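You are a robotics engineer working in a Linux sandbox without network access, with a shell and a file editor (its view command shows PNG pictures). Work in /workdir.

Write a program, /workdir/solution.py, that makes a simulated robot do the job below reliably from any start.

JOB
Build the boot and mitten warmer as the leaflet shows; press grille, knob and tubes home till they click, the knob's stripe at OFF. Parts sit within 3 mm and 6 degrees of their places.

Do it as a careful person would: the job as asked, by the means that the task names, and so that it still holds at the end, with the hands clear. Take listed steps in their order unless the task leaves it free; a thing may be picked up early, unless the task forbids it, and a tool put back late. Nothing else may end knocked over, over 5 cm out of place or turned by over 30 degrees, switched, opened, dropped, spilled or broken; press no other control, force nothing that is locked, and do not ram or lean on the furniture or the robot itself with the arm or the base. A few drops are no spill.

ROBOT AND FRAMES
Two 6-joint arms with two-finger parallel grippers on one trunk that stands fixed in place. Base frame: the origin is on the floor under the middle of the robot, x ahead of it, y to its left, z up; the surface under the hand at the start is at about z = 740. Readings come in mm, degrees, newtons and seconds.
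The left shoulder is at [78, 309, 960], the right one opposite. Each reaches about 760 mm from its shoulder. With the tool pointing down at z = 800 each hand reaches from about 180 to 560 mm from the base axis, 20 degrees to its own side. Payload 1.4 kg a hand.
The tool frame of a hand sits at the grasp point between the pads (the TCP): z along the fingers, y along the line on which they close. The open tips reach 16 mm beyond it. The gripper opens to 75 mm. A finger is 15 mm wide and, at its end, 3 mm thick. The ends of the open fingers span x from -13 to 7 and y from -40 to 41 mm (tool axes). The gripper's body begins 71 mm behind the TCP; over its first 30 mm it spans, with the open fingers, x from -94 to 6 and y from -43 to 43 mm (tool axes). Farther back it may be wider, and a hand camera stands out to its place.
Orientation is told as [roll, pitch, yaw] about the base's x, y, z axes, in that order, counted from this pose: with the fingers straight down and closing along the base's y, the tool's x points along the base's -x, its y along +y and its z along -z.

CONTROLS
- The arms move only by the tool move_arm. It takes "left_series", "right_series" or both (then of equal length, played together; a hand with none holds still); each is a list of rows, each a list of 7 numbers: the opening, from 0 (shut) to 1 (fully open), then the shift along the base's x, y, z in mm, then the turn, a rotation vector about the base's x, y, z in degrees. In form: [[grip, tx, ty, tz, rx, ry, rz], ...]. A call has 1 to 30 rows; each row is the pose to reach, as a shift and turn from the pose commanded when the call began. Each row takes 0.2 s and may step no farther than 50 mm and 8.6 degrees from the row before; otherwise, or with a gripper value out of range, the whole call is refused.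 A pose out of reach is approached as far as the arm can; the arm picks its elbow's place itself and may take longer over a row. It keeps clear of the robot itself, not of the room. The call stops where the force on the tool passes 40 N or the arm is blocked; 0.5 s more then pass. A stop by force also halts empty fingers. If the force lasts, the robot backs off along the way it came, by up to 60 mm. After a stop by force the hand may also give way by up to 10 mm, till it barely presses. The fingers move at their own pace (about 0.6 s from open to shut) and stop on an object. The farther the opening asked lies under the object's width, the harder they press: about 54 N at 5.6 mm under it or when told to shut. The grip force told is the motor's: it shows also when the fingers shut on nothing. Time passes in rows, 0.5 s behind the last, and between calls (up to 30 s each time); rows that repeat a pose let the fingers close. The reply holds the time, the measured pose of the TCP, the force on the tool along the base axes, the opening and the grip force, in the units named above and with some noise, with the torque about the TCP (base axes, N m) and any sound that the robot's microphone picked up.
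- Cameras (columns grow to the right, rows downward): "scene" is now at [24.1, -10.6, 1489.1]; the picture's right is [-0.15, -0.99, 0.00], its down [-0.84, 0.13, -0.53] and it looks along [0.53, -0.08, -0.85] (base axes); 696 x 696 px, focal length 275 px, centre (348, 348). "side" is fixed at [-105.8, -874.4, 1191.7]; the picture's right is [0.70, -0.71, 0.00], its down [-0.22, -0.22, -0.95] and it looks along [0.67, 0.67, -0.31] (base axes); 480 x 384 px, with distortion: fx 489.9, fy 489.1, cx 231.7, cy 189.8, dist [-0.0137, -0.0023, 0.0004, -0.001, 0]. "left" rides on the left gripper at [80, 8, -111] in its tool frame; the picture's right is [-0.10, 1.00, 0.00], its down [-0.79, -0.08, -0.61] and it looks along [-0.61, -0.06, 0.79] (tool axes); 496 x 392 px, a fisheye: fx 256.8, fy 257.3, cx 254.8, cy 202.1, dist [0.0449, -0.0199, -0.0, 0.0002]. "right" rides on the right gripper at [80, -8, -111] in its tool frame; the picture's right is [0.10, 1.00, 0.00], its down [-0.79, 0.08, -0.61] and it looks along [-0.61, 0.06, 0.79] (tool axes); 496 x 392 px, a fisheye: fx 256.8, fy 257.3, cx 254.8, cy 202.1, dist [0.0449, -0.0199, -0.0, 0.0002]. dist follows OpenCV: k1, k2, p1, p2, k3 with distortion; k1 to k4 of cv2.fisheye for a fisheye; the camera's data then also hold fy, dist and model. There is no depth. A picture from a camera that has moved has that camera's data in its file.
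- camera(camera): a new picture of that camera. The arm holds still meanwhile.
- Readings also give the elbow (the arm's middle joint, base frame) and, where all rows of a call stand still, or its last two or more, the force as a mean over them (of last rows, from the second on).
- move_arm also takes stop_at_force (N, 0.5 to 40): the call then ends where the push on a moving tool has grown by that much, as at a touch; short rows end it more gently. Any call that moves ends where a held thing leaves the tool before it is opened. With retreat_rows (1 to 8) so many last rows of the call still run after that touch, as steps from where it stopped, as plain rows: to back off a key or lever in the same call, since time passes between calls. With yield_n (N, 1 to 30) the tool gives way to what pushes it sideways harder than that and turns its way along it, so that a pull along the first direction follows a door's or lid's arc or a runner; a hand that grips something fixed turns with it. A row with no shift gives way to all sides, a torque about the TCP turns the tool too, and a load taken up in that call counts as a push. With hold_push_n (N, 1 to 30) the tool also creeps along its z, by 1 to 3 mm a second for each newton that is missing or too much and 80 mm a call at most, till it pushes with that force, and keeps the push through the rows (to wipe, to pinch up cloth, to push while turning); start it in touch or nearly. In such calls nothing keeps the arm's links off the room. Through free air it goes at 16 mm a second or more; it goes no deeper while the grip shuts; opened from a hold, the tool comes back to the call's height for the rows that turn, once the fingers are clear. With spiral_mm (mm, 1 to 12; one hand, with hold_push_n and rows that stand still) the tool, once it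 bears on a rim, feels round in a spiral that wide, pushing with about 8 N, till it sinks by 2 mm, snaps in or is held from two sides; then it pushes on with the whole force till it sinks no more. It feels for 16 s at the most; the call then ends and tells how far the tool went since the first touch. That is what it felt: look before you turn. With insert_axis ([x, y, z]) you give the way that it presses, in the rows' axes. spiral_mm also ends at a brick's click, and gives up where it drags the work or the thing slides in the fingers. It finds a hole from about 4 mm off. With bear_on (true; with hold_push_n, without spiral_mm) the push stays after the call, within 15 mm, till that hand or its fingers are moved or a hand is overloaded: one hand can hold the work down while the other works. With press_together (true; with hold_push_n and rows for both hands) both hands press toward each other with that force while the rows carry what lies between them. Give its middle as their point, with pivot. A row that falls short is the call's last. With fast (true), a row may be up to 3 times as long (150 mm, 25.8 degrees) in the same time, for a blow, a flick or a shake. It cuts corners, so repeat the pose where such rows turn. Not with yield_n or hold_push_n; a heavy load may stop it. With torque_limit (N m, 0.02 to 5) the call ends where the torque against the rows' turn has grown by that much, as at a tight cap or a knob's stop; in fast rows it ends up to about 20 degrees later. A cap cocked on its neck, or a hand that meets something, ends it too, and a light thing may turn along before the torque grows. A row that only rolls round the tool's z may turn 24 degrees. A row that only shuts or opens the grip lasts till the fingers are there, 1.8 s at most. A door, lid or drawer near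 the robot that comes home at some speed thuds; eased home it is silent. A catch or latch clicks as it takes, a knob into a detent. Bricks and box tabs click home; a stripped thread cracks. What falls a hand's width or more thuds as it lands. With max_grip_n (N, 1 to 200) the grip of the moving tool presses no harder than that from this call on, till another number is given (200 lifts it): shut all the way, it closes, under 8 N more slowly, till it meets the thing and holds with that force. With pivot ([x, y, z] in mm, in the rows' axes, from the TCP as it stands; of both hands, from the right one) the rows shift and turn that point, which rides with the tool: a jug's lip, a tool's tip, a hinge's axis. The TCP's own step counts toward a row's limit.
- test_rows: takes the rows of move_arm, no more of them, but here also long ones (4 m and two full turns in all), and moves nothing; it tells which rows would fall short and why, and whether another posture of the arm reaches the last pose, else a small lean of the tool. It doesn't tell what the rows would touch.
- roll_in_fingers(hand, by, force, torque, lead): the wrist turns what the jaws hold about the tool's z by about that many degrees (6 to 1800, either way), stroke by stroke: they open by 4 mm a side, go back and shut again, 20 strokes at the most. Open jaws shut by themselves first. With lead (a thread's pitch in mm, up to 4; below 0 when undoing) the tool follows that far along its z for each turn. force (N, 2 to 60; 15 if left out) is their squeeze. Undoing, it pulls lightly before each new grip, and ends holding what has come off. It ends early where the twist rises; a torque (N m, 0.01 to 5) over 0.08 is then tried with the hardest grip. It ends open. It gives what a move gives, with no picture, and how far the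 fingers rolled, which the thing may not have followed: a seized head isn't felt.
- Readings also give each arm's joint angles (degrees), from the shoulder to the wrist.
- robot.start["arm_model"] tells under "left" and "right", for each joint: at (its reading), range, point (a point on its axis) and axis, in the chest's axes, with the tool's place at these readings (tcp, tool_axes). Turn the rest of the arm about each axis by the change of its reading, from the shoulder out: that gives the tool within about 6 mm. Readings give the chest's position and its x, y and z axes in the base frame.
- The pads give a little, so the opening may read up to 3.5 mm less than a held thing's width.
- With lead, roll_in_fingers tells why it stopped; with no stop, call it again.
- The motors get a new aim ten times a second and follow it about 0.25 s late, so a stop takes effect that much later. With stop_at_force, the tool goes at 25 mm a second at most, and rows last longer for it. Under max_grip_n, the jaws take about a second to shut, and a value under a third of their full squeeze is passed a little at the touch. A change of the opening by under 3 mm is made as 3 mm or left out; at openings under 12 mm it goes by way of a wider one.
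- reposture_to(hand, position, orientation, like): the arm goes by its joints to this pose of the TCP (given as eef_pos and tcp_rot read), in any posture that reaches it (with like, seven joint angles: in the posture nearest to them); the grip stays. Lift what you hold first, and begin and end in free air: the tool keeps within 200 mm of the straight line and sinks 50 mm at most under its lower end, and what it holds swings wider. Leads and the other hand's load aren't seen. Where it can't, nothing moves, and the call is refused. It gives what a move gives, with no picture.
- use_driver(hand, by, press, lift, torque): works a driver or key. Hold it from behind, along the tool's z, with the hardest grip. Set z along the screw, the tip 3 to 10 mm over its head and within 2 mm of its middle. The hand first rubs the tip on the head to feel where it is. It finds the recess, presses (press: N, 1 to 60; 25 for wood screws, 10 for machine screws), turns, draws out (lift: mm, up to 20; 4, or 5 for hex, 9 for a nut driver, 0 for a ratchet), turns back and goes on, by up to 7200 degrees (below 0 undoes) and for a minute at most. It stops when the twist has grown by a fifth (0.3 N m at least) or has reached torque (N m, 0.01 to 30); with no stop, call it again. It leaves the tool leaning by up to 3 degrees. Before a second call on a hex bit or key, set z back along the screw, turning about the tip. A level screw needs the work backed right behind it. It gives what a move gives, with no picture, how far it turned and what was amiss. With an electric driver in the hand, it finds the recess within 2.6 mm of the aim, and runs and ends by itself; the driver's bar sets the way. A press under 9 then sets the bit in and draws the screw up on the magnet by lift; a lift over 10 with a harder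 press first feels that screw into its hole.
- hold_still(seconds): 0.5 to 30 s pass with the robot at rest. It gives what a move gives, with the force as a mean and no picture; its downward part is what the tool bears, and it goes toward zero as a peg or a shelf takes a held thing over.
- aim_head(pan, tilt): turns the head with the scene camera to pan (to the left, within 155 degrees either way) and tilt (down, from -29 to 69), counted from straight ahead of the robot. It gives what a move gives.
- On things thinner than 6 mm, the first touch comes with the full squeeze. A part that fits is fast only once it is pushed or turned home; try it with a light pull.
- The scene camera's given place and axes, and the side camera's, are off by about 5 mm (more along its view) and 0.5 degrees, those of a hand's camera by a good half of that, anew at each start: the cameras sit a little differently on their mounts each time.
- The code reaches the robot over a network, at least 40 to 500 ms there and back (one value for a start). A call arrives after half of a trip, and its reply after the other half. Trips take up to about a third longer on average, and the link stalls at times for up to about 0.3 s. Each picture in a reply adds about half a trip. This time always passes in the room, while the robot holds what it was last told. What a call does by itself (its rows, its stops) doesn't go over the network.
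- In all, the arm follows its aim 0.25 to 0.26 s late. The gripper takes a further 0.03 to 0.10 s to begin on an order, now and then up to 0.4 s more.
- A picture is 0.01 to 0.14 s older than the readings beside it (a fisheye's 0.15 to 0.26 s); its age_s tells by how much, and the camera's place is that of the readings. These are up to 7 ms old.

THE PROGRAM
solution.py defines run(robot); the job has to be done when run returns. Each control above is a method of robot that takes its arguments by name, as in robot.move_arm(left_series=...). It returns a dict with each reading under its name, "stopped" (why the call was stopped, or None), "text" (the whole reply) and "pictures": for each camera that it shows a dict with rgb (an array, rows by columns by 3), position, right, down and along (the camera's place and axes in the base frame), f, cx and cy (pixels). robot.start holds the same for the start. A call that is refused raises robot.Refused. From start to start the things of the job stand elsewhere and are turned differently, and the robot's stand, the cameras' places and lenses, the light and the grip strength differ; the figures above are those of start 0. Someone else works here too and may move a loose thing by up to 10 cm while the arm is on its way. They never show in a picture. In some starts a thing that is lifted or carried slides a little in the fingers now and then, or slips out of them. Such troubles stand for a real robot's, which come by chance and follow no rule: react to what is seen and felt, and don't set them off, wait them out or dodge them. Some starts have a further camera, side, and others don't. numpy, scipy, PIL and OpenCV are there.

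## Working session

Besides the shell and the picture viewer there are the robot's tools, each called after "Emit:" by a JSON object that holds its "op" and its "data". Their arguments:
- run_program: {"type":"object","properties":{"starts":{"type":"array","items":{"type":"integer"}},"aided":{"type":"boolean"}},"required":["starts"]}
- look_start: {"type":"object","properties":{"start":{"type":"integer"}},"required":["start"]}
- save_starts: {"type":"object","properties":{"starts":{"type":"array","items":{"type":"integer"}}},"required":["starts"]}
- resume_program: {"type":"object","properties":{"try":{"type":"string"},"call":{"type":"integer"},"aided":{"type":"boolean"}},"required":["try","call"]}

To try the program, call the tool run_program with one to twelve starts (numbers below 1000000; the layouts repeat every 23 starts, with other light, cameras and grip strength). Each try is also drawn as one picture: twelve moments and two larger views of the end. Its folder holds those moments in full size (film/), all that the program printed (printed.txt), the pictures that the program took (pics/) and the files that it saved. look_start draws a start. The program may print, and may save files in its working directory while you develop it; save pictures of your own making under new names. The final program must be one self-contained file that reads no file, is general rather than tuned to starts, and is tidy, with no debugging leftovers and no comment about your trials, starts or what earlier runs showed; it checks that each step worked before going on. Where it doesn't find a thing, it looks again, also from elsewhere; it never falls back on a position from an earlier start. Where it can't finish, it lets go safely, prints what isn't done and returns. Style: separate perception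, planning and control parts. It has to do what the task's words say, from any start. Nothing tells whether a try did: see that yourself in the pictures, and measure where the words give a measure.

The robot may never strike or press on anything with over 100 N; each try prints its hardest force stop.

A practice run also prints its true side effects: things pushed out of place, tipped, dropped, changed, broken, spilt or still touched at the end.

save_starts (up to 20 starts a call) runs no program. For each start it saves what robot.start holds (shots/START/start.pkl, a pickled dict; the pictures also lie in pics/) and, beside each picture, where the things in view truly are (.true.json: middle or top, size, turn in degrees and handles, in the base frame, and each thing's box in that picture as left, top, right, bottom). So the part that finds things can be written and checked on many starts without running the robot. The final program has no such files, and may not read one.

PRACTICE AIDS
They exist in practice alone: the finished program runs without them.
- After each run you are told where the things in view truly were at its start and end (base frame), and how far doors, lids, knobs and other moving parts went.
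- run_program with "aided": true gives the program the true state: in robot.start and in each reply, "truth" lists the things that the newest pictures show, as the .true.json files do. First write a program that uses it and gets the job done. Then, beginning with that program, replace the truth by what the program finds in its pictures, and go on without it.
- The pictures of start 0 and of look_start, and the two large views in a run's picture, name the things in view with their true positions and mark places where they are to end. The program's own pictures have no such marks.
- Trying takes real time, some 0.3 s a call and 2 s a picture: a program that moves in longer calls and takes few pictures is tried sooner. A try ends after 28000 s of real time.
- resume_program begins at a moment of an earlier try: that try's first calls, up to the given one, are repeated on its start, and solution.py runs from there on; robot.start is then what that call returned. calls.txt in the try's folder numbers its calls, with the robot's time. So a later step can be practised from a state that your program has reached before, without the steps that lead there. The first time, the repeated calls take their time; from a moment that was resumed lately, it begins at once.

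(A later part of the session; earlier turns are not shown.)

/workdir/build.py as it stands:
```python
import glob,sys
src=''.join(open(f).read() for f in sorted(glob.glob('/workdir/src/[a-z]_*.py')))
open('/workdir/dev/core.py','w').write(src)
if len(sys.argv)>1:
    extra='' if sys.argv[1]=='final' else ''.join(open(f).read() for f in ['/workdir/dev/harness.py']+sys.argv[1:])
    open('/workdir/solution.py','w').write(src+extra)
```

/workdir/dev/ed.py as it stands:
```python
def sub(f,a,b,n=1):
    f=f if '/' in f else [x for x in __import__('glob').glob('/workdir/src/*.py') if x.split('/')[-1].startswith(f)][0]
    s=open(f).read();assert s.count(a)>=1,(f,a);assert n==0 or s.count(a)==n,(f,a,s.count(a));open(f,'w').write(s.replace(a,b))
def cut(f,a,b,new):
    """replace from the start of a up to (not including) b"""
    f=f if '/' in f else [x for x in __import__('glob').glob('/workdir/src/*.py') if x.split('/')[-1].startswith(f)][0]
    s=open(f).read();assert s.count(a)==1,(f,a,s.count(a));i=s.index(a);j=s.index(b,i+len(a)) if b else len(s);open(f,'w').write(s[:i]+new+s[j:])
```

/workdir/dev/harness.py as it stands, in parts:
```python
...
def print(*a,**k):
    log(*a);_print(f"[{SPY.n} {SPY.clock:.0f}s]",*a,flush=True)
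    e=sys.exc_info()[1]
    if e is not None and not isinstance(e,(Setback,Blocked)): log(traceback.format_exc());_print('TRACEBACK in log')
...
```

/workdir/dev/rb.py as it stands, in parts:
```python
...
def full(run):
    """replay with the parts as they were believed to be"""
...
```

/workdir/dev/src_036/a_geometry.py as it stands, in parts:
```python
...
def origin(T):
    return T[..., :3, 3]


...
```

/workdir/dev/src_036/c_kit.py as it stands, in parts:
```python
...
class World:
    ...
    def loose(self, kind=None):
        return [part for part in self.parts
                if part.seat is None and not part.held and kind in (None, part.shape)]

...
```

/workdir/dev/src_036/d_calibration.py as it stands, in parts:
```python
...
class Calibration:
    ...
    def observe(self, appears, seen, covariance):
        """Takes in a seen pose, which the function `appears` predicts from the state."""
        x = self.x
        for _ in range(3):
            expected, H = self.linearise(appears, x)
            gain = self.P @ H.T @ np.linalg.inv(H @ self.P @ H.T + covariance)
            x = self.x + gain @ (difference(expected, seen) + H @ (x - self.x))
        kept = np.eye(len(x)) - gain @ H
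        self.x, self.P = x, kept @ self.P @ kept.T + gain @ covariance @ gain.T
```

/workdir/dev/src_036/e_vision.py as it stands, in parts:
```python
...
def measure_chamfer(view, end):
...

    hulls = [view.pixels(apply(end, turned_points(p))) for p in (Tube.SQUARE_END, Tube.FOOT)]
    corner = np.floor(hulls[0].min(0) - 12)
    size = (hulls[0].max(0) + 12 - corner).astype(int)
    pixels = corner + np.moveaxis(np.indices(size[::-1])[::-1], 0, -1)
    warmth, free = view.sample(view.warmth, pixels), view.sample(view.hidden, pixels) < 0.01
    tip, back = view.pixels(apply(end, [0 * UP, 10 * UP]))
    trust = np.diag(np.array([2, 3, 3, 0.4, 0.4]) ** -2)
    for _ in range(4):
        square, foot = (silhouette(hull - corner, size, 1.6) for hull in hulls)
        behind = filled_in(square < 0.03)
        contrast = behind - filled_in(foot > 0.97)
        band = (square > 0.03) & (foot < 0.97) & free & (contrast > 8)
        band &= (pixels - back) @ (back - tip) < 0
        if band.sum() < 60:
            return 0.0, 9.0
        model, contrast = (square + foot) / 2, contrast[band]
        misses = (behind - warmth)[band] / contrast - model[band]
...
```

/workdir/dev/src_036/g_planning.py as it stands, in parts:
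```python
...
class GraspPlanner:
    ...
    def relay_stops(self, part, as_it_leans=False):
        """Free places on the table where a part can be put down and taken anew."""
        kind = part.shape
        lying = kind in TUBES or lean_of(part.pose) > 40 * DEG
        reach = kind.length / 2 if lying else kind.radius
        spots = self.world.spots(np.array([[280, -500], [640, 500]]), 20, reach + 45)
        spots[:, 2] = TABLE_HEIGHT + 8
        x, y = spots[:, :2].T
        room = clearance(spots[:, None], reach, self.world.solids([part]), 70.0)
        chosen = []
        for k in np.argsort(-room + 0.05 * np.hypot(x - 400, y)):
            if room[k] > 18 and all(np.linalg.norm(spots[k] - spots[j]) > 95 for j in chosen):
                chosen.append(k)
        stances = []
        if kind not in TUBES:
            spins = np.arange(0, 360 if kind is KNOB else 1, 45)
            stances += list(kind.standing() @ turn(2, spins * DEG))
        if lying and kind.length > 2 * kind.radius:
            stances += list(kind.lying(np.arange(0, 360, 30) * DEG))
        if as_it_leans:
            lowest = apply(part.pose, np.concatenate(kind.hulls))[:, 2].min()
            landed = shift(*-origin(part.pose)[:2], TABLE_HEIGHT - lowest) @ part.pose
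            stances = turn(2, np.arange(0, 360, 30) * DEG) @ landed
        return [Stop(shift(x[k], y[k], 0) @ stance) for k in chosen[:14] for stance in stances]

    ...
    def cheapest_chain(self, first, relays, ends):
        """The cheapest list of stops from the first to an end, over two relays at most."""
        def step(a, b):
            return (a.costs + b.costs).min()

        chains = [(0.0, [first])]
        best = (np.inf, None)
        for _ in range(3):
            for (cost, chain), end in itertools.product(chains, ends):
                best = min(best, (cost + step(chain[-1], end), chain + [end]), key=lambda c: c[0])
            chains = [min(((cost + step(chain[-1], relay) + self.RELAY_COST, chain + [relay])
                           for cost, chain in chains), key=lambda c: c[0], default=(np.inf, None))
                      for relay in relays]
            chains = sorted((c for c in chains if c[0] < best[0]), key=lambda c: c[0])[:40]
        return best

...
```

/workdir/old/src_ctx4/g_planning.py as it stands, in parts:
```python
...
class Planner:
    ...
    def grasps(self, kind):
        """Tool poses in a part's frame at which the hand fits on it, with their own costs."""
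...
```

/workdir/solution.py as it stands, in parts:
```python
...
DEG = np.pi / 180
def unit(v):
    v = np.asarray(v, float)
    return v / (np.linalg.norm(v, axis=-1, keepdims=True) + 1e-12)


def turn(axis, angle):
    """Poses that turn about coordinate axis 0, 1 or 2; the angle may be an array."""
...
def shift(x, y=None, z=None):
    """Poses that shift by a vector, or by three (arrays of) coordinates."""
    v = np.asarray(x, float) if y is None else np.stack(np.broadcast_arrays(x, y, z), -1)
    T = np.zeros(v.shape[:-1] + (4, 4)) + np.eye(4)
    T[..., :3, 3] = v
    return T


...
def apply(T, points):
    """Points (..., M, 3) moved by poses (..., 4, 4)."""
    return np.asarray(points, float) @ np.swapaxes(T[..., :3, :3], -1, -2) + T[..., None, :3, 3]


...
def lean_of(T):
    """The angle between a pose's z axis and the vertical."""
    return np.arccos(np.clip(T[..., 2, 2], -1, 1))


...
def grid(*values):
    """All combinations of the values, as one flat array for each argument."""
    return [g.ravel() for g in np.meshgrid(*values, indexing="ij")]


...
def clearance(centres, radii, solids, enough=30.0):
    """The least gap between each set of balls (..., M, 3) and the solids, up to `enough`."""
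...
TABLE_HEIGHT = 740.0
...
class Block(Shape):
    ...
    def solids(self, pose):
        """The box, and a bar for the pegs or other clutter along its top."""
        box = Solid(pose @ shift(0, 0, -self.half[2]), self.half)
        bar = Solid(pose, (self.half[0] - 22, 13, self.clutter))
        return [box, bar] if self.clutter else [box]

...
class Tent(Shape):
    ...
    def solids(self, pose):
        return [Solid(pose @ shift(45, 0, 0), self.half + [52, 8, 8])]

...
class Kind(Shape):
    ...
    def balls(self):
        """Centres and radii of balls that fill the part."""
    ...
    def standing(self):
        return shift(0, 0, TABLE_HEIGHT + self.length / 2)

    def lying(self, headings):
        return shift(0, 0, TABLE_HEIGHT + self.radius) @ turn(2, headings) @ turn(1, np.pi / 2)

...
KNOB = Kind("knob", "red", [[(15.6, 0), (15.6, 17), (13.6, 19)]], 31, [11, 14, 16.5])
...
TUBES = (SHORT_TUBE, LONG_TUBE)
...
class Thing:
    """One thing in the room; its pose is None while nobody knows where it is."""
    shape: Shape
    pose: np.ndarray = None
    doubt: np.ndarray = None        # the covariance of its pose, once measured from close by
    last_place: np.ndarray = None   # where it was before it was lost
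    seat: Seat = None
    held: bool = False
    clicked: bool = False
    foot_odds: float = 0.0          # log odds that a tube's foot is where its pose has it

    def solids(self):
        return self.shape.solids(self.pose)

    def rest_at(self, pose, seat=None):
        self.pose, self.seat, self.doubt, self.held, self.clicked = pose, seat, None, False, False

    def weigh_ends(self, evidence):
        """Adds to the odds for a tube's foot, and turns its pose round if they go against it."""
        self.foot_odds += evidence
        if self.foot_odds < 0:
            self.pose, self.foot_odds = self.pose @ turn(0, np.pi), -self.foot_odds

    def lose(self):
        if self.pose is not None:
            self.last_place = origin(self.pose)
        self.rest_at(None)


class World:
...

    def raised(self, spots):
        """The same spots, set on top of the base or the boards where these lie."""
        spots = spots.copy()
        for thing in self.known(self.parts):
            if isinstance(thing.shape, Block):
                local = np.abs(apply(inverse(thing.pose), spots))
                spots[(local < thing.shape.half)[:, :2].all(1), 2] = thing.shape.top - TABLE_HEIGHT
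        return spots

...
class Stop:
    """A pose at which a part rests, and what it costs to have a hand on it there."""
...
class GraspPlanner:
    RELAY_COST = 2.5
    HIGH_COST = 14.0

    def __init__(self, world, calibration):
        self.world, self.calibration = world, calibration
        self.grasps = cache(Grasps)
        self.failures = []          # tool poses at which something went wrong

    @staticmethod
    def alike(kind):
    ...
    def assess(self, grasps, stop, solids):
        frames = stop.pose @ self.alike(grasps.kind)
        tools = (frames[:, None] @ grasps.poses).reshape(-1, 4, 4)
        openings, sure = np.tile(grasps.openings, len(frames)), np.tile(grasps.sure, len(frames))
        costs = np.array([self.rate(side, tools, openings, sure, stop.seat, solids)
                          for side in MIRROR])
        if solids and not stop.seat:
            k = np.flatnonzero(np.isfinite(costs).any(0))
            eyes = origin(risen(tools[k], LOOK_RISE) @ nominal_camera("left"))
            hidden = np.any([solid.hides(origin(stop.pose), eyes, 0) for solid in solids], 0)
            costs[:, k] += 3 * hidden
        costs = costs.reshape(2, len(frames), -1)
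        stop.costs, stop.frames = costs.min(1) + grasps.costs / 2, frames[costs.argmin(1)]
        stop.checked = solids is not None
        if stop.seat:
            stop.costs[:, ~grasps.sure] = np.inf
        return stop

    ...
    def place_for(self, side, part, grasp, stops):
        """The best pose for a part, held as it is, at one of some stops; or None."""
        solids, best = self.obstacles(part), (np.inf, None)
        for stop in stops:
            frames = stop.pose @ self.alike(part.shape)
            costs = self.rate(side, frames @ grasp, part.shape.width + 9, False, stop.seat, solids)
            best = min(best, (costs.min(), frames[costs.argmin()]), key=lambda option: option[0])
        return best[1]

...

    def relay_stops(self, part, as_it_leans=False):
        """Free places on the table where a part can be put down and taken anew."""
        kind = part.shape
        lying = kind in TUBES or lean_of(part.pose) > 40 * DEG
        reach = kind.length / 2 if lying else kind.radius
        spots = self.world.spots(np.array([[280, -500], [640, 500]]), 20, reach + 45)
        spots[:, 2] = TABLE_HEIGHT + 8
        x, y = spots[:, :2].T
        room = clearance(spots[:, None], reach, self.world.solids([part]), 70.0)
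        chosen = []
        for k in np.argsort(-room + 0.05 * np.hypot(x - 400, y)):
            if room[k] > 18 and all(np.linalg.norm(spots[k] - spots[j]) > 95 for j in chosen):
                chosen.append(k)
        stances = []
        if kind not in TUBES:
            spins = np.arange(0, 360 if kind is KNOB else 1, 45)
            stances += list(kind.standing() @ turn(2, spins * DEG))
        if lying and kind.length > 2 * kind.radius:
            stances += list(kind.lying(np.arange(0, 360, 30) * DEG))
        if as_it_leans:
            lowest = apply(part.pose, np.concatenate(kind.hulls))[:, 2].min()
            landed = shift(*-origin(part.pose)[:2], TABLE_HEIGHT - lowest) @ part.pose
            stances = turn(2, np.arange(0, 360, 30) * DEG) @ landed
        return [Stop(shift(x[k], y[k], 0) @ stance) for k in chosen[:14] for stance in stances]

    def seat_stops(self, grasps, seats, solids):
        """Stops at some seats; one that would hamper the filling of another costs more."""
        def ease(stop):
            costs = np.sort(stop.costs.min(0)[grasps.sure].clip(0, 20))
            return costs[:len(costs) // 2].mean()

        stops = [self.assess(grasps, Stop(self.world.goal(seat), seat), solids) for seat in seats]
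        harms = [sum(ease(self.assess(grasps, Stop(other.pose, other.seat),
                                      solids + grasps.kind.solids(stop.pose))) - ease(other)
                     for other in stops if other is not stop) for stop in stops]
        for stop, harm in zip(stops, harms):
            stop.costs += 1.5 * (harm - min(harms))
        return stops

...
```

View /workdir/view/a.png

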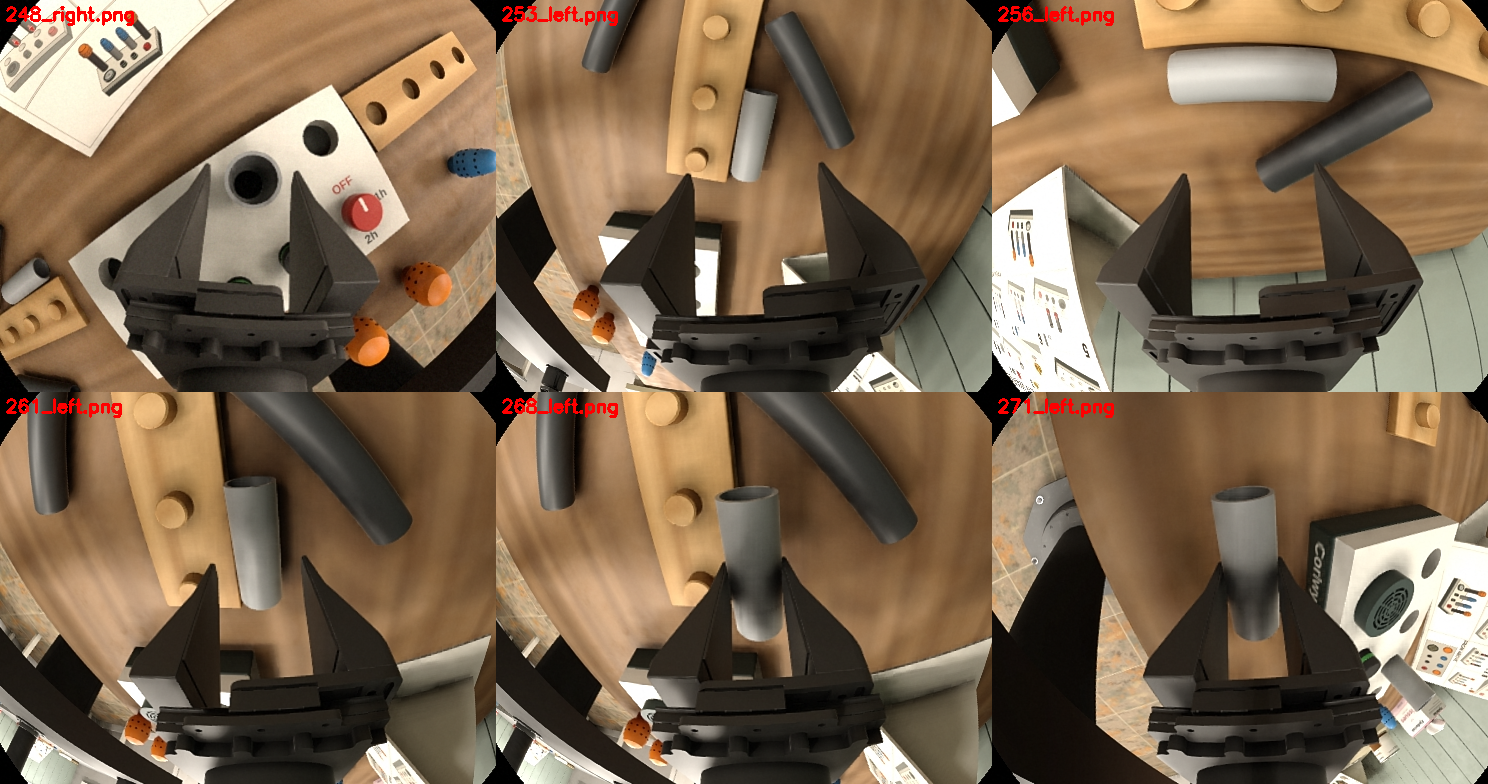

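```bash
cd /workdir; paste <(grep camera runs/036_start208/calls.txt) <(ls runs/036_start208/pics | grep png | grep -v ^000) | sed -n 50,66p; sed -n 236,275p runs/036_start208/calls.txt | tr '\n' ';'
```

```text
228 462.8 s camera	268_left.png
231 467.9 s camera	271_left.png
240 487.3 s camera	281_left.png
244 497.1 s camera	285_left.png
249 505.1 s camera	291_left.png
253 514.9 s camera	295_left.png
260 526.5 s camera	302_left.png
263 533.0 s camera	306_left.png
271 547.7 s camera	314_left.png
275 557.2 s camera	318_left.png
280 565.3 s camera	324_left.png
284 573.1 s camera	328_left.png
294 595.9 s camera	339_left.png
298 605.2 s camera	343_right.png
302 612.2 s camera	347_right.png
308 622.1 s camera	353_right.png
312 630.2 s camera	358_right.png
236 477.1 s move_arm;237 484.2 s move_arm;238 486.0 s move_arm;239 487.1 s hold_still;240 487.3 s camera;241 494.0 s move_arm;242 495.8 s move_arm;243 496.9 s hold_still;244 497.1 s camera;245 500.5 s move_arm;246 502.0 s move_arm;247 503.9 s move_arm;248 505.0 s hold_still;249 505.1 s camera;250 511.8 s move_arm;251 513.6 s move_arm;252 514.8 s hold_still;253 514.9 s camera;254 517.5 s move_arm;255 520.4 s move_arm;256 523.0 s move_arm;257 523.8 s reposture_to;258 525.2 s move_arm;259 526.4 s hold_still;260 526.5 s camera;261 531.8 s move_arm;262 532.9 s hold_still;263 533.0 s camera;264 535.4 s move_arm;265 537.9 s move_arm;266 539.5 s move_arm;267 540.5 s move_arm;268 542.1 s move_arm;269 546.4 s move_arm;270 547.5 s hold_still;271 547.7 s camera;272 554.1 s move_arm;273 556.0 s move_arm;274 557.1 s hold_still;275 557.2 s camera;
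```

```bash
cd /workdir; python - <<'EOF'
import cv2,glob,numpy as np
fs=[f'/workdir/runs/036_start208/pics/{n}_left.png' for n in (291,295,302,306,314,318)]
ims=[]
for f in fs[:6]:
    im=cv2.imread(f);im=cv2.resize(im,(496,392));cv2.putText(im,f.split('/')[-1],(5,20),0,.6,(0,0,255),2);ims.append(im)
cv2.imwrite('/workdir/view/a.png',np.vstack([np.hstack(ims[i:i+3]) for i in range(0,len(ims),3)]))
EOF
```

```text
(no output)
```

View /workdir/view/a.png

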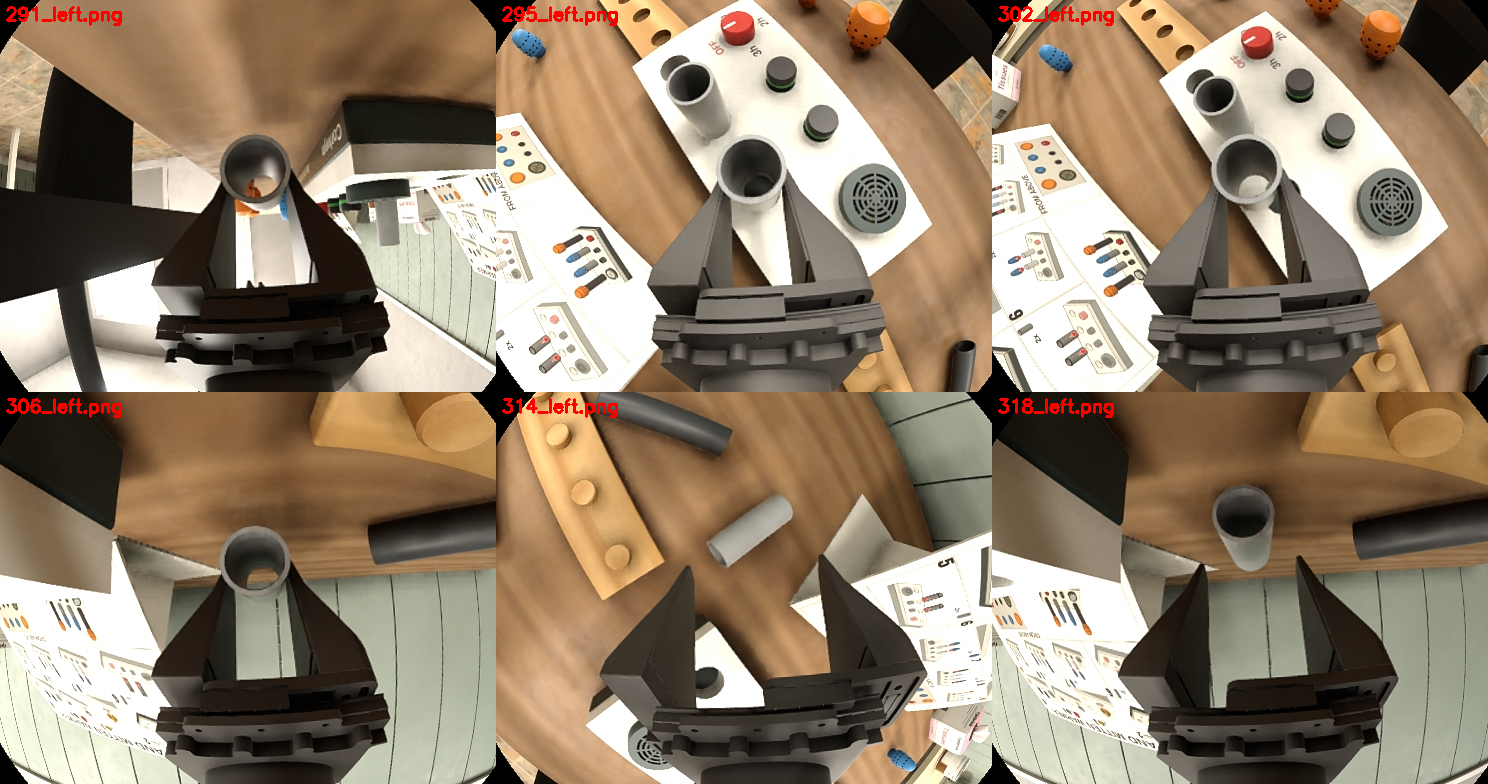

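```bash
cd /workdir/dev; cat >> dwhy.py <<'EOF'
    for p in w.loose(seats[0].kind):
        st=pl.relay_stops(p);print('   relay spots',np.unique(np.array([origin(s.pose)[:2] for s in st]).round(),axis=0).tolist())
EOF
(python dwhy.py 119 133 > /tmp/w1.txt 2>&1 &  python dwhy.py 216 117 > /tmp/w2.txt 2>&1; wait); cat /tmp/w1.txt /tmp/w2.txt | grep -v seat; cat ../src/a_geometry.py | sed -n 120,212p
```

```text
119 FAIL long tube base [561.   5.] -90 moves 11 cpu 24 shoL*20, ['the long tube cannot be reached x4']
   impL3 griL5 knoR4 carL4 carR4 shoL7 shoL*20, shoL5 mitR4 mitR4 lonL4
   part [626. 327. 765.] axis [ 0.87  0.48 -0.14] finite [116   0] table only [199   0] [199   0]
   relay spots []
133 FAIL long tube base [485. -93.] -90 moves 11 cpu 21  ['the long tube cannot be reached x5']
   impL3 griL5 knoR5 carR3 carR4 shoL5 shoL13, shoL5 mitR4 mitR5 lonL10
   part [696. 319. 756.] axis [ 0.78  0.63 -0.  ] finite [96  0] table only [130   0] [129   0]
   relay spots []
216 FAIL long tube base [642. -92.] 127 moves 14 cpu 44 shoL15, ['the long tube cannot be reached x4']
   impR6 griR9 knoR12, knoR5 carR4 carR5 shoL12, shoR5 shoL15, shoR5 mitR3 mitR4 lonL12, lonR4
   part [625. 364. 768.] axis [0.99 0.1  0.  ] finite [139   0] table only [141   0] [141   0]
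   relay spots [[480.0, 120.0], [480.0, 280.0], [480.0, 380.0]]
117 FAIL long tube base [586. -79.] -50 moves 12 cpu 47 shoL15, shoL*30, ['the long tube cannot be reached x4']
   impL4 griL7 knoR5 carR4 carR4 shoL15, shoL5 shoL*30, shoL6 mitR4 mitR5 lonL5
   part [725. 422. 756.] axis [ 0.36 -0.93 -0.  ] finite [24  0] table only [34  0] [22  0]
   relay spots [[480.0, 200.0], [480.0, 300.0], [480.0, 400.0]]
    angle = np.arctan2(np.linalg.norm(swing), T[:3, 2] @ unit(axis))
    about = unit(swing) if np.linalg.norm(swing) > 1e-6 else T[:3, 0]
    return displaced(T, np.r_[0, 0, 0, about * angle])


def spun_like(T, model):
    """Pose T turned about its own z until it differs least from another pose."""
    return shift(origin(T) - origin(model)) @ aligned(model, T[:3, 2])


def variances(mm, degrees):
    """The covariance of a pose from deviations of its shift and turn (one or three each)."""
    return np.diag(np.r_[np.ones(3) * mm, np.ones(3) * DEG * degrees] ** 2)


def carried_over(covariance, frame, point):
    """A covariance given about a frame's origin and in its axes, about a point in outer axes."""
    lever = np.cross(np.eye(3), point - origin(frame)).T
    A = np.block([[np.eye(3), lever], [np.zeros((3, 3)), np.eye(3)]])
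    A = A @ np.kron(np.eye(2), frame[:3, :3])
    return A @ covariance @ A.T


def grid(*values):
    """All combinations of the values, as one flat array for each argument."""
    return [g.ravel() for g in np.meshgrid(*values, indexing="ij")]


def spokes(count):
    """Unit vectors, evenly spaced round the z axis."""
    return turn(2, np.arange(count) * 2 * np.pi / count)[:, :3, 0]


@dataclass
class Solid:
    """A box (three half sizes) or a cylinder along z (radius and half length)."""
    pose: np.ndarray
    half: tuple

    def distance(self, points):
        local = np.abs((points - origin(self.pose)) @ self.pose[:3, :3])
        if len(self.half) == 2:
            local = np.stack([np.hypot(local[..., 0], local[..., 1]), local[..., 2]], -1)
        beyond = local - self.half
        return np.linalg.norm(np.maximum(beyond, 0), axis=-1) + np.minimum(beyond.max(-1), 0)

    def hides(self, eye, points, margin):
        """Which points the solid, grown by a margin, hides from an eye."""
        start = (eye - origin(self.pose)) @ self.pose[:3, :3]
        way = (points - eye) @ self.pose[:3, :3] + 1e-9
        half = np.array(self.half) + margin
        flat = slice(0, 3) if len(half) == 3 else slice(2, 3)
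        limit = half if len(half) == 3 else half[1]
        middle, span = -start[flat] / way[:, flat], limit / np.abs(way[:, flat])
        enters, leaves = (middle - span).max(1), (middle + span).min(1)
        if len(half) == 2:
            square = (way[:, :2] ** 2).sum(1)
            middle = -(way[:, :2] @ start[:2]) / square
            depth = middle ** 2 - (start[:2] @ start[:2] - half[0] ** 2) / square
            span = np.sign(depth) * np.sqrt(np.abs(depth))
            enters, leaves = np.maximum(enters, middle - span), np.minimum(leaves, middle + span)
        return np.maximum(enters, 0) < np.minimum(leaves, 1)

    def corners(self):
        """Points whose hull is the solid."""
        if len(self.half) == 2:
            local = np.concatenate([self.half[0] * spokes(20) + self.half[1] * end * UP
                                    for end in (-1, 1)])
        else:
            local = np.stack(grid([-1, 1], [-1, 1], [-1, 1]), -1) * self.half
        return apply(self.pose, local)

    @cached_property
    def bounds(self):
        corners = self.corners()
        return corners.min(0), corners.max(0)


def clearance(centres, radii, solids, enough=30.0):
    """The least gap between each set of balls (..., M, 3) and the solids, up to `enough`."""
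    radii = np.broadcast_to(radii, centres.shape[:-1]).ravel()
    points = centres.reshape(-1, 3)
    gaps = np.full(len(points), enough)
    lowest = points[:, 2] - radii - enough
    for solid in solids:
        low, high = solid.bounds
        near = np.flatnonzero(lowest < high[2])
        for k in (0, 1):
            reach = radii[near] + enough + (high[k] - low[k]) / 2
            near = near[np.abs(points[near, k] - (high[k] + low[k]) / 2) < reach]
        if len(near):
            gaps[near] = np.minimum(gaps[near], solid.distance(points[near]) - radii[near])
    return gaps.reshape(centres.shape[:-1]).min(-1)
```

```bash
cd /workdir/dev; cat ed.py; grep -n "spots(" ../src/*.py
```

```text
def sub(f,a,b,n=1):
    f=f if '/' in f else [x for x in __import__('glob').glob('/workdir/src/*.py') if x.split('/')[-1].startswith(f)][0]
    s=open(f).read();assert s.count(a)>=1,(f,a);assert n==0 or s.count(a)==n,(f,a,s.count(a));open(f,'w').write(s.replace(a,b))
def cut(f,a,b,new):
    """replace from the start of a up to (not including) b"""
    f=f if '/' in f else [x for x in __import__('glob').glob('/workdir/src/*.py') if x.split('/')[-1].startswith(f)][0]
    s=open(f).read();assert s.count(a)==1,(f,a,s.count(a));i=s.index(a);j=s.index(b,i+len(a)) if b else len(s);open(f,'w').write(s[:i]+new+s[j:])
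../src/c_kit.py:318:    def spots(self, area, step, inset=0.0):
../src/f_perception.py:176:        score, pose = search(view, BASE, stances, self.world.spots(area, 8), view.hidden, 8)
../src/f_perception.py:238:        spots = self.world.spots(area, step, 8)
../src/g_planning.py:183:        spots = self.world.spots(np.array([[280, -500], [640, 500]]), 20, reach + 45)
../src/i_job.py:128:            spots = self.world.spots(self.WITHIN_REACH, 25, 10) + (TABLE_HEIGHT + 15) * UP
```

```bash
cd /workdir/dev; cat > e40.py <<'EOF'
from ed import *
cut('c','    def spots(self, area, step, inset=0.0):','    def raised(','''    def inset(self, points):
        """How far some points lie within the table's edge."""
        inset = np.full(points.shape[:-1], np.inf)
        if self.table_edge is not None:
            for a, b in zip(self.table_edge, np.roll(self.table_edge, -1, 0)):
                inset = np.minimum(inset, (points[..., :2] - a) @ unit([a[1] - b[1], b[0] - a[0]]))
        return inset

    def spots(self, area, step, inset=0.0):
        """A grid over an area (two corners) of the table, at height 0."""
        spots = np.stack(grid(*(np.arange(a, b + 1, step) for a, b in area.T), 0), -1)
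        return spots[self.inset(spots) > inset]

''')
cut('g','    def relay_stops(self, part, as_it_leans=False):','    def seat_stops(','''    def relay_stops(self, part, as_it_leans=False):
        """Free places on the table where a part can be put down and taken anew."""
        kind, stances = part.shape, []
        if kind not in TUBES:
            spins = np.arange(0, 360 if kind is KNOB else 1, 45)
            stances += list(kind.standing() @ turn(2, spins * DEG))
        if (kind in TUBES or lean_of(part.pose) > 40 * DEG) and kind.length > 2 * kind.radius:
            stances += list(kind.lying(np.arange(0, 360, 30) * DEG))
        if as_it_leans:
            lowest = apply(part.pose, np.concatenate(kind.hulls))[:, 2].min()
            landed = shift(*-origin(part.pose)[:2], TABLE_HEIGHT - lowest) @ part.pose
            stances = turn(2, np.arange(0, 360, 30) * DEG) @ landed
        return [stop for stance in stances for stop in self.free_stops(part, stance)]

    def free_stops(self, part, stance):
        """Stops, spread over the table, at which a part in some stance is clear of all else."""
        spots = self.world.spots(self.RELAY_AREA, 20, 40)
        centres, radii = part.shape.balls()
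        centres = spots[:, None] + apply(stance, centres)
        room = np.minimum(clearance(centres, radii, self.world.solids([part]), 70.0),
                          (self.world.inset(centres) - radii).min(1) - 25)
        chosen = []
        for k in np.argsort(-room + 0.05 * np.linalg.norm(spots - [400, 0, 0], axis=1)):
            if room[k] > 15 and all(np.linalg.norm(spots[k] - spots[j]) > 85 for j in chosen):
                chosen.append(k)
        return [Stop(shift(spots[k]) @ stance, risk=40 / room[k] - 0.5) for k in chosen[:14]]

''')
sub('g','''    seat: Seat = None
    costs: np''','''    seat: Seat = None
    risk: float = 0.0               # of the part's rolling into something or off the table
    costs: np''')
sub('g','''        stop.costs, stop.frames = costs.min(1) + grasps.costs / 2, frames[costs.argmin(1)]
        stop.checked = solids is not None
''','''        stop.costs = costs.min(1) + grasps.costs / 2 + stop.risk / 2
        stop.frames, stop.checked = frames[costs.argmin(1)], solids is not None
''')
sub('g','''            best = min(best, (costs.min(), frames[costs.argmin()]), key=lambda option: option[0])
''','''            option = costs.min() + stop.risk, frames[costs.argmin()]
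            best = min(best, option, key=lambda option: option[0])
''')
sub('g','''    RELAY_COST = 2.5
''','''    RELAY_AREA = np.array([[280, -560], [680, 560]])
    RELAY_COST = 2.5
''')
EOF
python e40.py; cd ..; python build.py; cd dev; (python dwhy.py 119 133 > /tmp/w1.txt 2>&1 &  python dwhy.py 216 117 > /tmp/w2.txt 2>&1; wait); cat /tmp/w1.txt /tmp/w2.txt | cut -c1-400; cmp ../solution.py solution_036.py
```

```text
119 ok base [561.   5.] -90 moves 15 cpu 27 shoL*20, 
   impL3 griL5 knoR4 carL4 carR4 shoL7 shoL*20, shoL5 mitR4 mitR4 lonL4 lonL12, lonR4 booR3 booR6
133 ok base [485. -93.] -90 moves 16 cpu 31  
   impL3 griL5 knoR5 carR3 carR4 shoL5 shoL13, shoL5 mitR4 mitR5 lonL13, lonL5 lonL11, lonR4 booR2 booR6
216 ok base [642. -92.] 127 moves 18 cpu 47 shoL15, 
   impR6 griR9 knoR12, knoR5 carR4 carR5 shoL12, shoR5 shoL15, shoR5 mitR3 mitR4 lonL12, lonR4 lonL14, lonR6 booR3 booR4
117 FAIL long tube base [586. -79.] -50 moves 12 cpu 89 shoL15, shoL*30, ['the long tube cannot be reached x4']
   impL4 griL7 knoR5 carR4 carR4 shoL15, shoL5 shoL*30, shoL6 mitR4 mitR5 lonL5
   part [725. 422. 756.] axis [ 0.36 -0.93 -0.  ] finite [24  0] table only [34  0] [22  0]
     seat [ 687. -139.  842.] [ 0 25] [ 0 25] [ inf 2.57]
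   relay spots [[420.0, -340.0], [420.0, -240.0], [420.0, 100.0], [420.0, 420.0], [460.0, -520.0], [460.0, -460.0], [460.0, -440.0], [460.0, -420.0], [460.0, -400.0], [460.0, -340.0], [460.0, -200.0], [460.0, 100.0], [460.0, 140.0], [460.0, 180.0], [460.0, 340.0], [460.0, 400.0], [460.0, 460.0], [480.0, -540.0], [480.0, -520.0], [480.0, -500.0], [480.0, -360.0], [480.0, -340.0], [480.0, -200.0], [
```

```bash
cd /workdir/dev; cat > e41.py <<'EOF'
from ed import *
sub('g','''        kind, stances = part.shape, []
        if kind not in TUBES:
            spins = np.arange(0, 360 if kind is KNOB else 1, 45)
            stances += list(kind.standing() @ turn(2, spins * DEG))
''','''        kind = part.shape
        stances = list(kind.standing() @ turn(2, np.arange(0, 360 if kind is KNOB else 1, 45) * DEG))
''')
sub('g','''        chosen = []
        for k in np.argsort(-room''','''        risks = 40 / room.clip(1) - 0.5 + 12 * (part.shape in TUBES) * stance[2, 2]
        chosen = []
        for k in np.argsort(-room''')
sub('g','risk=40 / room[k] - 0.5)','risk=risks[k])')
sub('g',"of the part's rolling into something or off the table","of the part's toppling, or rolling into something")
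sub('g','over two relays at most','over three relays at most')
sub('g','''        for _ in range(3):
            for (cost, chain), end''','''        for _ in range(4):
            for (cost, chain), end''')
EOF
python e41.py; cd ..; python build.py; cd dev; (python dwhy.py 117 > /tmp/w2.txt 2>&1; wait); cat /tmp/w2.txt | cut -c1-400; sed -n 1,200p ../src/e_vision.py
```

```text
117 FAIL long tube base [586. -79.] -50 moves 12 cpu 100 shoL15, shoL*30, ['the long tube cannot be reached x4']
   impL4 griL7 knoR5 carR4 carR4 shoL15, shoL5 shoL*30, shoL6 mitR4 mitR5 lonL5
   part [725. 422. 756.] axis [ 0.36 -0.93 -0.  ] finite [24  0] table only [34  0] [22  0]
     seat [ 687. -139.  842.] [ 0 25] [ 0 25] [ inf 2.57]
   relay spots [[420.0, -340.0], [420.0, -240.0], [420.0, 100.0], [420.0, 420.0], [440.0, 60.0], [440.0, 420.0], [460.0, -520.0], [460.0, -460.0], [460.0, -440.0], [460.0, -420.0], [460.0, -400.0], [460.0, -340.0], [460.0, -200.0], [460.0, 100.0], [460.0, 140.0], [460.0, 180.0], [460.0, 340.0], [460.0, 400.0], [460.0, 460.0], [480.0, -540.0], [480.0, -520.0], [480.0, -500.0], [480.0, -360.0], [480


# ======================================================================================
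# Perception: what one picture shows
# ======================================================================================

EDGE_BIAS = 0.4         # pixels by which blur may seem to grow or shrink a whole outline
TABLE_RGB = np.array([125.0, 97.0, 71.0])
COLOURS = {     # ranges of log lightness, log red/green and log blue/green, balanced on the table
    "white": [((5.0, 9), (-0.13, 0.12), (-0.13, 0.18))],
    "grey": [((4.47, 5.4), (-0.12, 0.11), (-0.12, 0.18))],
    "dark": [((0, 4.5), (-0.25, 0.12), (-0.15, 0.18)), ((0, 3.85), (-1, 0.3), (-1, 0.2)),
             ((0, 4.9), (-2, -0.1), (-2, -0.12))],
    "teal": [((0, 4.7), (-0.35, -0.045), (-0.2, 0.1))],
    "blue": [((0, 9), (-3, -0.22), (0.16, 3))],
    "red": [((0, 9), (0.45, 4), (-0.5, 0.2))],
    "orange": [((0, 9), (0.36, 0.9), (-4, -0.55))],
    "yellow": [((0, 9), (0.0, 0.34), (-4, -0.62))],
    "pine": [((4.72, 9), (0.1, 0.32), (-0.6, -0.3))],
    "table": [((4.1, 5.0), (0.13, 0.34), (-0.4, -0.15))],
}
BLURS = (0.25, 0.08, 0.08)      # over how much of each of the three a match fades out
COLOURS["drab"] = COLOURS["grey"] + COLOURS["dark"] + COLOURS["teal"]
SHADES = {"grey": "drab", "dark": "drab", "teal": "drab"}       # what their edges may look like


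class View:
    """A picture with the pose of its camera; `hidden` marks where it shows nothing of use."""

    def __init__(self, picture, pose):
        self.pose = pose
        self.rgb = cv2.GaussianBlur(np.float32(picture["rgb"]), (0, 0), 0.6)
        self.focal = np.array([picture["f"], picture.get("fy", picture["f"])], float)
        self.centre = np.array([picture["cx"], picture["cy"]], float)
        self.fisheye = picture["dist"] if picture.get("model") == "fisheye" else None
        self.hidden = np.ones(self.rgb.shape[:2], np.float32)
        self.hidden[3:-3, 3:-3] = 0
        if self.fisheye is not None:
            rows, columns = np.indices(self.hidden.shape)
            self.hidden[np.hypot(columns - self.centre[0], rows - self.centre[1]) > 268] = 1
        if self.fisheye is None:
            self.centre -= 0.5
        self.tones, self.warmth, self.likenesses = None, None, {}
        self.rims = np.zeros_like(self.hidden)          # marks the edges of the base's top
        self.shows_base = False

    @property
    def eye(self):
        return origin(self.pose)

    def pixels(self, points):
        local = (points - self.eye) @ self.pose[:3, :3]
        if self.fisheye is None:
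            return self.centre + self.focal * local[..., :2] / np.maximum(local[..., 2:], 1)
        off_axis = np.hypot(local[..., 0], local[..., 1]) + 1e-9
        angle = np.minimum(np.arctan2(off_axis, local[..., 2]), 1.5)
        bent = angle * np.polyval([*self.fisheye[::-1], 1], angle ** 2)
        return self.centre + self.focal * local[..., :2] * (bent / off_axis)[..., None]

    def sample(self, image, pixels):
        flat = np.float32(np.clip(pixels, -9, 2000)).reshape(-1, 2)
        padded = np.resize(flat, (len(flat) // 1000 + 1, 1000, 2))
        values = cv2.remap(image, padded, None, cv2.INTER_LINEAR, borderMode=cv2.BORDER_REPLICATE)
        return values.reshape(-1, *image.shape[2:])[:len(flat)].reshape(
            pixels.shape[:-1] + image.shape[2:])

    def pixel_size(self, point):
        """How many mm a pixel spans at a point."""
        return np.linalg.norm(point - self.eye) / self.focal[0]

    def cover(self, image, points, grown=2):
        """Marks the hull of some points in an image; with a growth under 0, clears it."""
        hull = cv2.convexHull(np.int32(np.round(np.clip(self.pixels(points), -3000, 3000))))
        cv2.fillConvexPoly(image, hull, int(grown >= 0))
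        cv2.polylines(image, [hull], True, 1, 2 * abs(grown) + 1)

    def mark_rims(self, points, directions):
        ends = self.pixels(points[:, None] + directions[:, None] * [[-2.5], [2.5]])
        cv2.polylines(self.rims, list(np.int32(np.round(ends))), False, 1, 3)

    def hide_balls(self, centres, radii):
        ahead = (centres - self.eye) @ self.pose[:3, 2]
        for pixel, depth, radius in zip(self.pixels(centres), ahead, radii):
            if depth > radius:
                size = int(self.focal[0] * radius / depth) + 2
                cv2.circle(self.hidden, tuple(int(v) for v in pixel), size, 1, -1)

    def table_colour(self, solids):
        """The colour of the bare table, or None if too little of it is in view."""
        points = np.stack(grid(np.arange(300, 720, 12), np.arange(-480, 480, 12), TABLE_HEIGHT), -1)
        colours = self.sample(self.rgb, self.pixels(points[self.sees(points, solids, 10)]))
        red, green, blue = colours.T
        colours = colours[(red > 1.1 * green) & (green > 1.1 * blue)]
        return np.median(colours, 0) if len(colours) > 150 else None

    def balance(self, table_colour):
        balanced = self.rgb * np.float32(TABLE_RGB / table_colour)
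        self.warmth = balanced[..., 0] - balanced[..., 2]
        logs = np.log(balanced + 12)
        self.tones = (logs.mean(-1), logs[..., 0] - logs[..., 1], logs[..., 2] - logs[..., 1])

    def likeness(self, colour):
        """An image of how well, from 0 to 1, each pixel matches a colour."""
        if colour not in self.likenesses:
            matches = [np.min([np.minimum(tone - low, high - tone) / blur
                               for tone, (low, high), blur in zip(self.tones, ranges, BLURS)], 0)
                       for ranges in COLOURS[colour]]
            self.likenesses[colour] = np.float32(np.clip(0.5 + np.max(matches, 0), 0, 1))
        return self.likenesses[colour]

    def trace(self, shape, pose, solids):
        """The points of a shape's contours that are in view, their pixels, their outward
        normals in the picture, and their share of all."""
        points, directions = shape.contours(pose, self.eye)
        seen = self.sees(points, solids) & (self.sample(self.rims, self.pixels(points)) < 0.5)
        points, pixels = points[seen], self.pixels(points[seen])
        normals = unit(self.pixels(points + 0.1 * directions[seen]) - pixels)[:, ::-1] * [-1, 1]
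        return points, pixels, normals, seen.mean()

    def sees(self, points, solids=(), margin=2.0):
        seen = self.sample(self.hidden, self.pixels(points)) < 0.01
        for solid in solids:
            outside = solid.distance(points) > margin
            seen &= ~np.where(outside, solid.hides(self.eye, points, margin),
                              solid.hides(self.eye, points, -1.5))
        return seen


def filled(corners):
    """Corner points together with points on all the lines between them."""
    corners = np.array(corners, float)
    return np.linspace(corners[:, None], corners[None, :], 6).reshape(-1, 3)


class Fingers:
    """The fingers at some opening, as the camera on their hand sees them."""

    BACK_EDGE = np.array([(-13, 0.0, 8), (-45, 1.75, -30)])         # y counts out from the pad
    OUTER_EDGE = np.array([(5.6, 3.3, 13), (5.9, 7.5, -11.7), (6.3, 19.7, -42)])
    CORNERS = [(6, 0.3, 15.5), (-7, 0, 15.5), (-13, 0, 8), (-50, 2, -36), (-94, 4, -58),
               (6, 4, -68), (6, 2.5, 15.5), (6, 22, -47), (6, 23, -68), (-94, 23, -68)]

    def __init__(self, opening):
        self.opening = opening

    def placed(self, points, sign):
        return (np.array(points, float) + [0, self.opening / 2, 0]) * [1, sign, 1]

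    def contours(self, pose, eye):
        points, directions = [], []
        for sign, (edge, sense) in itertools.product((-1, 1), ((self.BACK_EDGE, 1),
                                                               (self.OUTER_EDGE, -1))):
            line = apply(pose, self.placed(edge, sign))
            for a, b in zip(line, line[1:]):
                points.append(np.linspace(a, b, 22)[1:-1])
                directions.append(np.tile(sense * sign * unit(b - a), (20, 1)))
        return np.concatenate(points), np.concatenate(directions)

    def hide(self, view, tool):
        hulls = [self.placed(self.CORNERS, -1), self.placed(self.CORNERS, 1),
                 np.stack(grid([-94, 6], [-45, 45], [-78, -64]), -1),
                 np.stack(grid([-75, -8], [-36, 36], [-190, -78]), -1)]
        for hull in hulls:
            view.cover(view.hidden, apply(tool, filled(hull)))


def find_edges(view, pixels, normals, reach, inside):
    """The offsets along their normals of edges near some pixels, and which of them are clear.

    `inside` names the colour within the outline, or is the step in colour that leads into it.
    """
    steps = np.arange(-reach - 1.5, reach + 1.6, 0.5)
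    probes = pixels[:, None] + steps[:, None] * normals[:, None]
    colours = view.sample(view.rgb, probes)
    slopes = colours[:, :-2] - colours[:, 2:]
    steps, probes = steps[1:-1], probes[:, 1:-1]
    appeal = np.exp(-0.5 * (steps / reach) ** 2)
    if isinstance(inside, str):
        slopes = np.linalg.norm(slopes, axis=-1)
        inner, outer = (view.sample(view.likeness(inside), probes + way * normals[:, None])
                        for way in (-2, 2))
        appeal = appeal * (0.15 + inner) * (1.25 - outer) * (1 - view.sample(view.rims, probes))
    else:
        slopes = slopes @ unit(inside)
    peaks = np.zeros(slopes.shape, bool)
    peaks[:, 2:-2] = slopes[:, 2:-2] >= np.maximum(slopes[:, 1:-3], slopes[:, 3:-1])
    scores = slopes * appeal * (peaks & (slopes > 6))
    best = scores.argmax(1).clip(2)
    before, peak, after = (slopes[np.arange(len(best)), best + k] for k in (-2, 0, 2))
    summit = (before - after) / (2 * (before - 2 * peak + after) - 1e-6)
    offsets = steps[best] + summit.clip(-1, 1)
    free = view.sample(view.hidden, pixels + offsets[:, None] * normals) < 0.01
    return offsets, (scores.max(1, initial=0) > 0.5) & free


@dataclass
class Fit:
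    pose: np.ndarray
    covariance: np.ndarray
    support: float          # the share of the visible outline that lies on an edge
```

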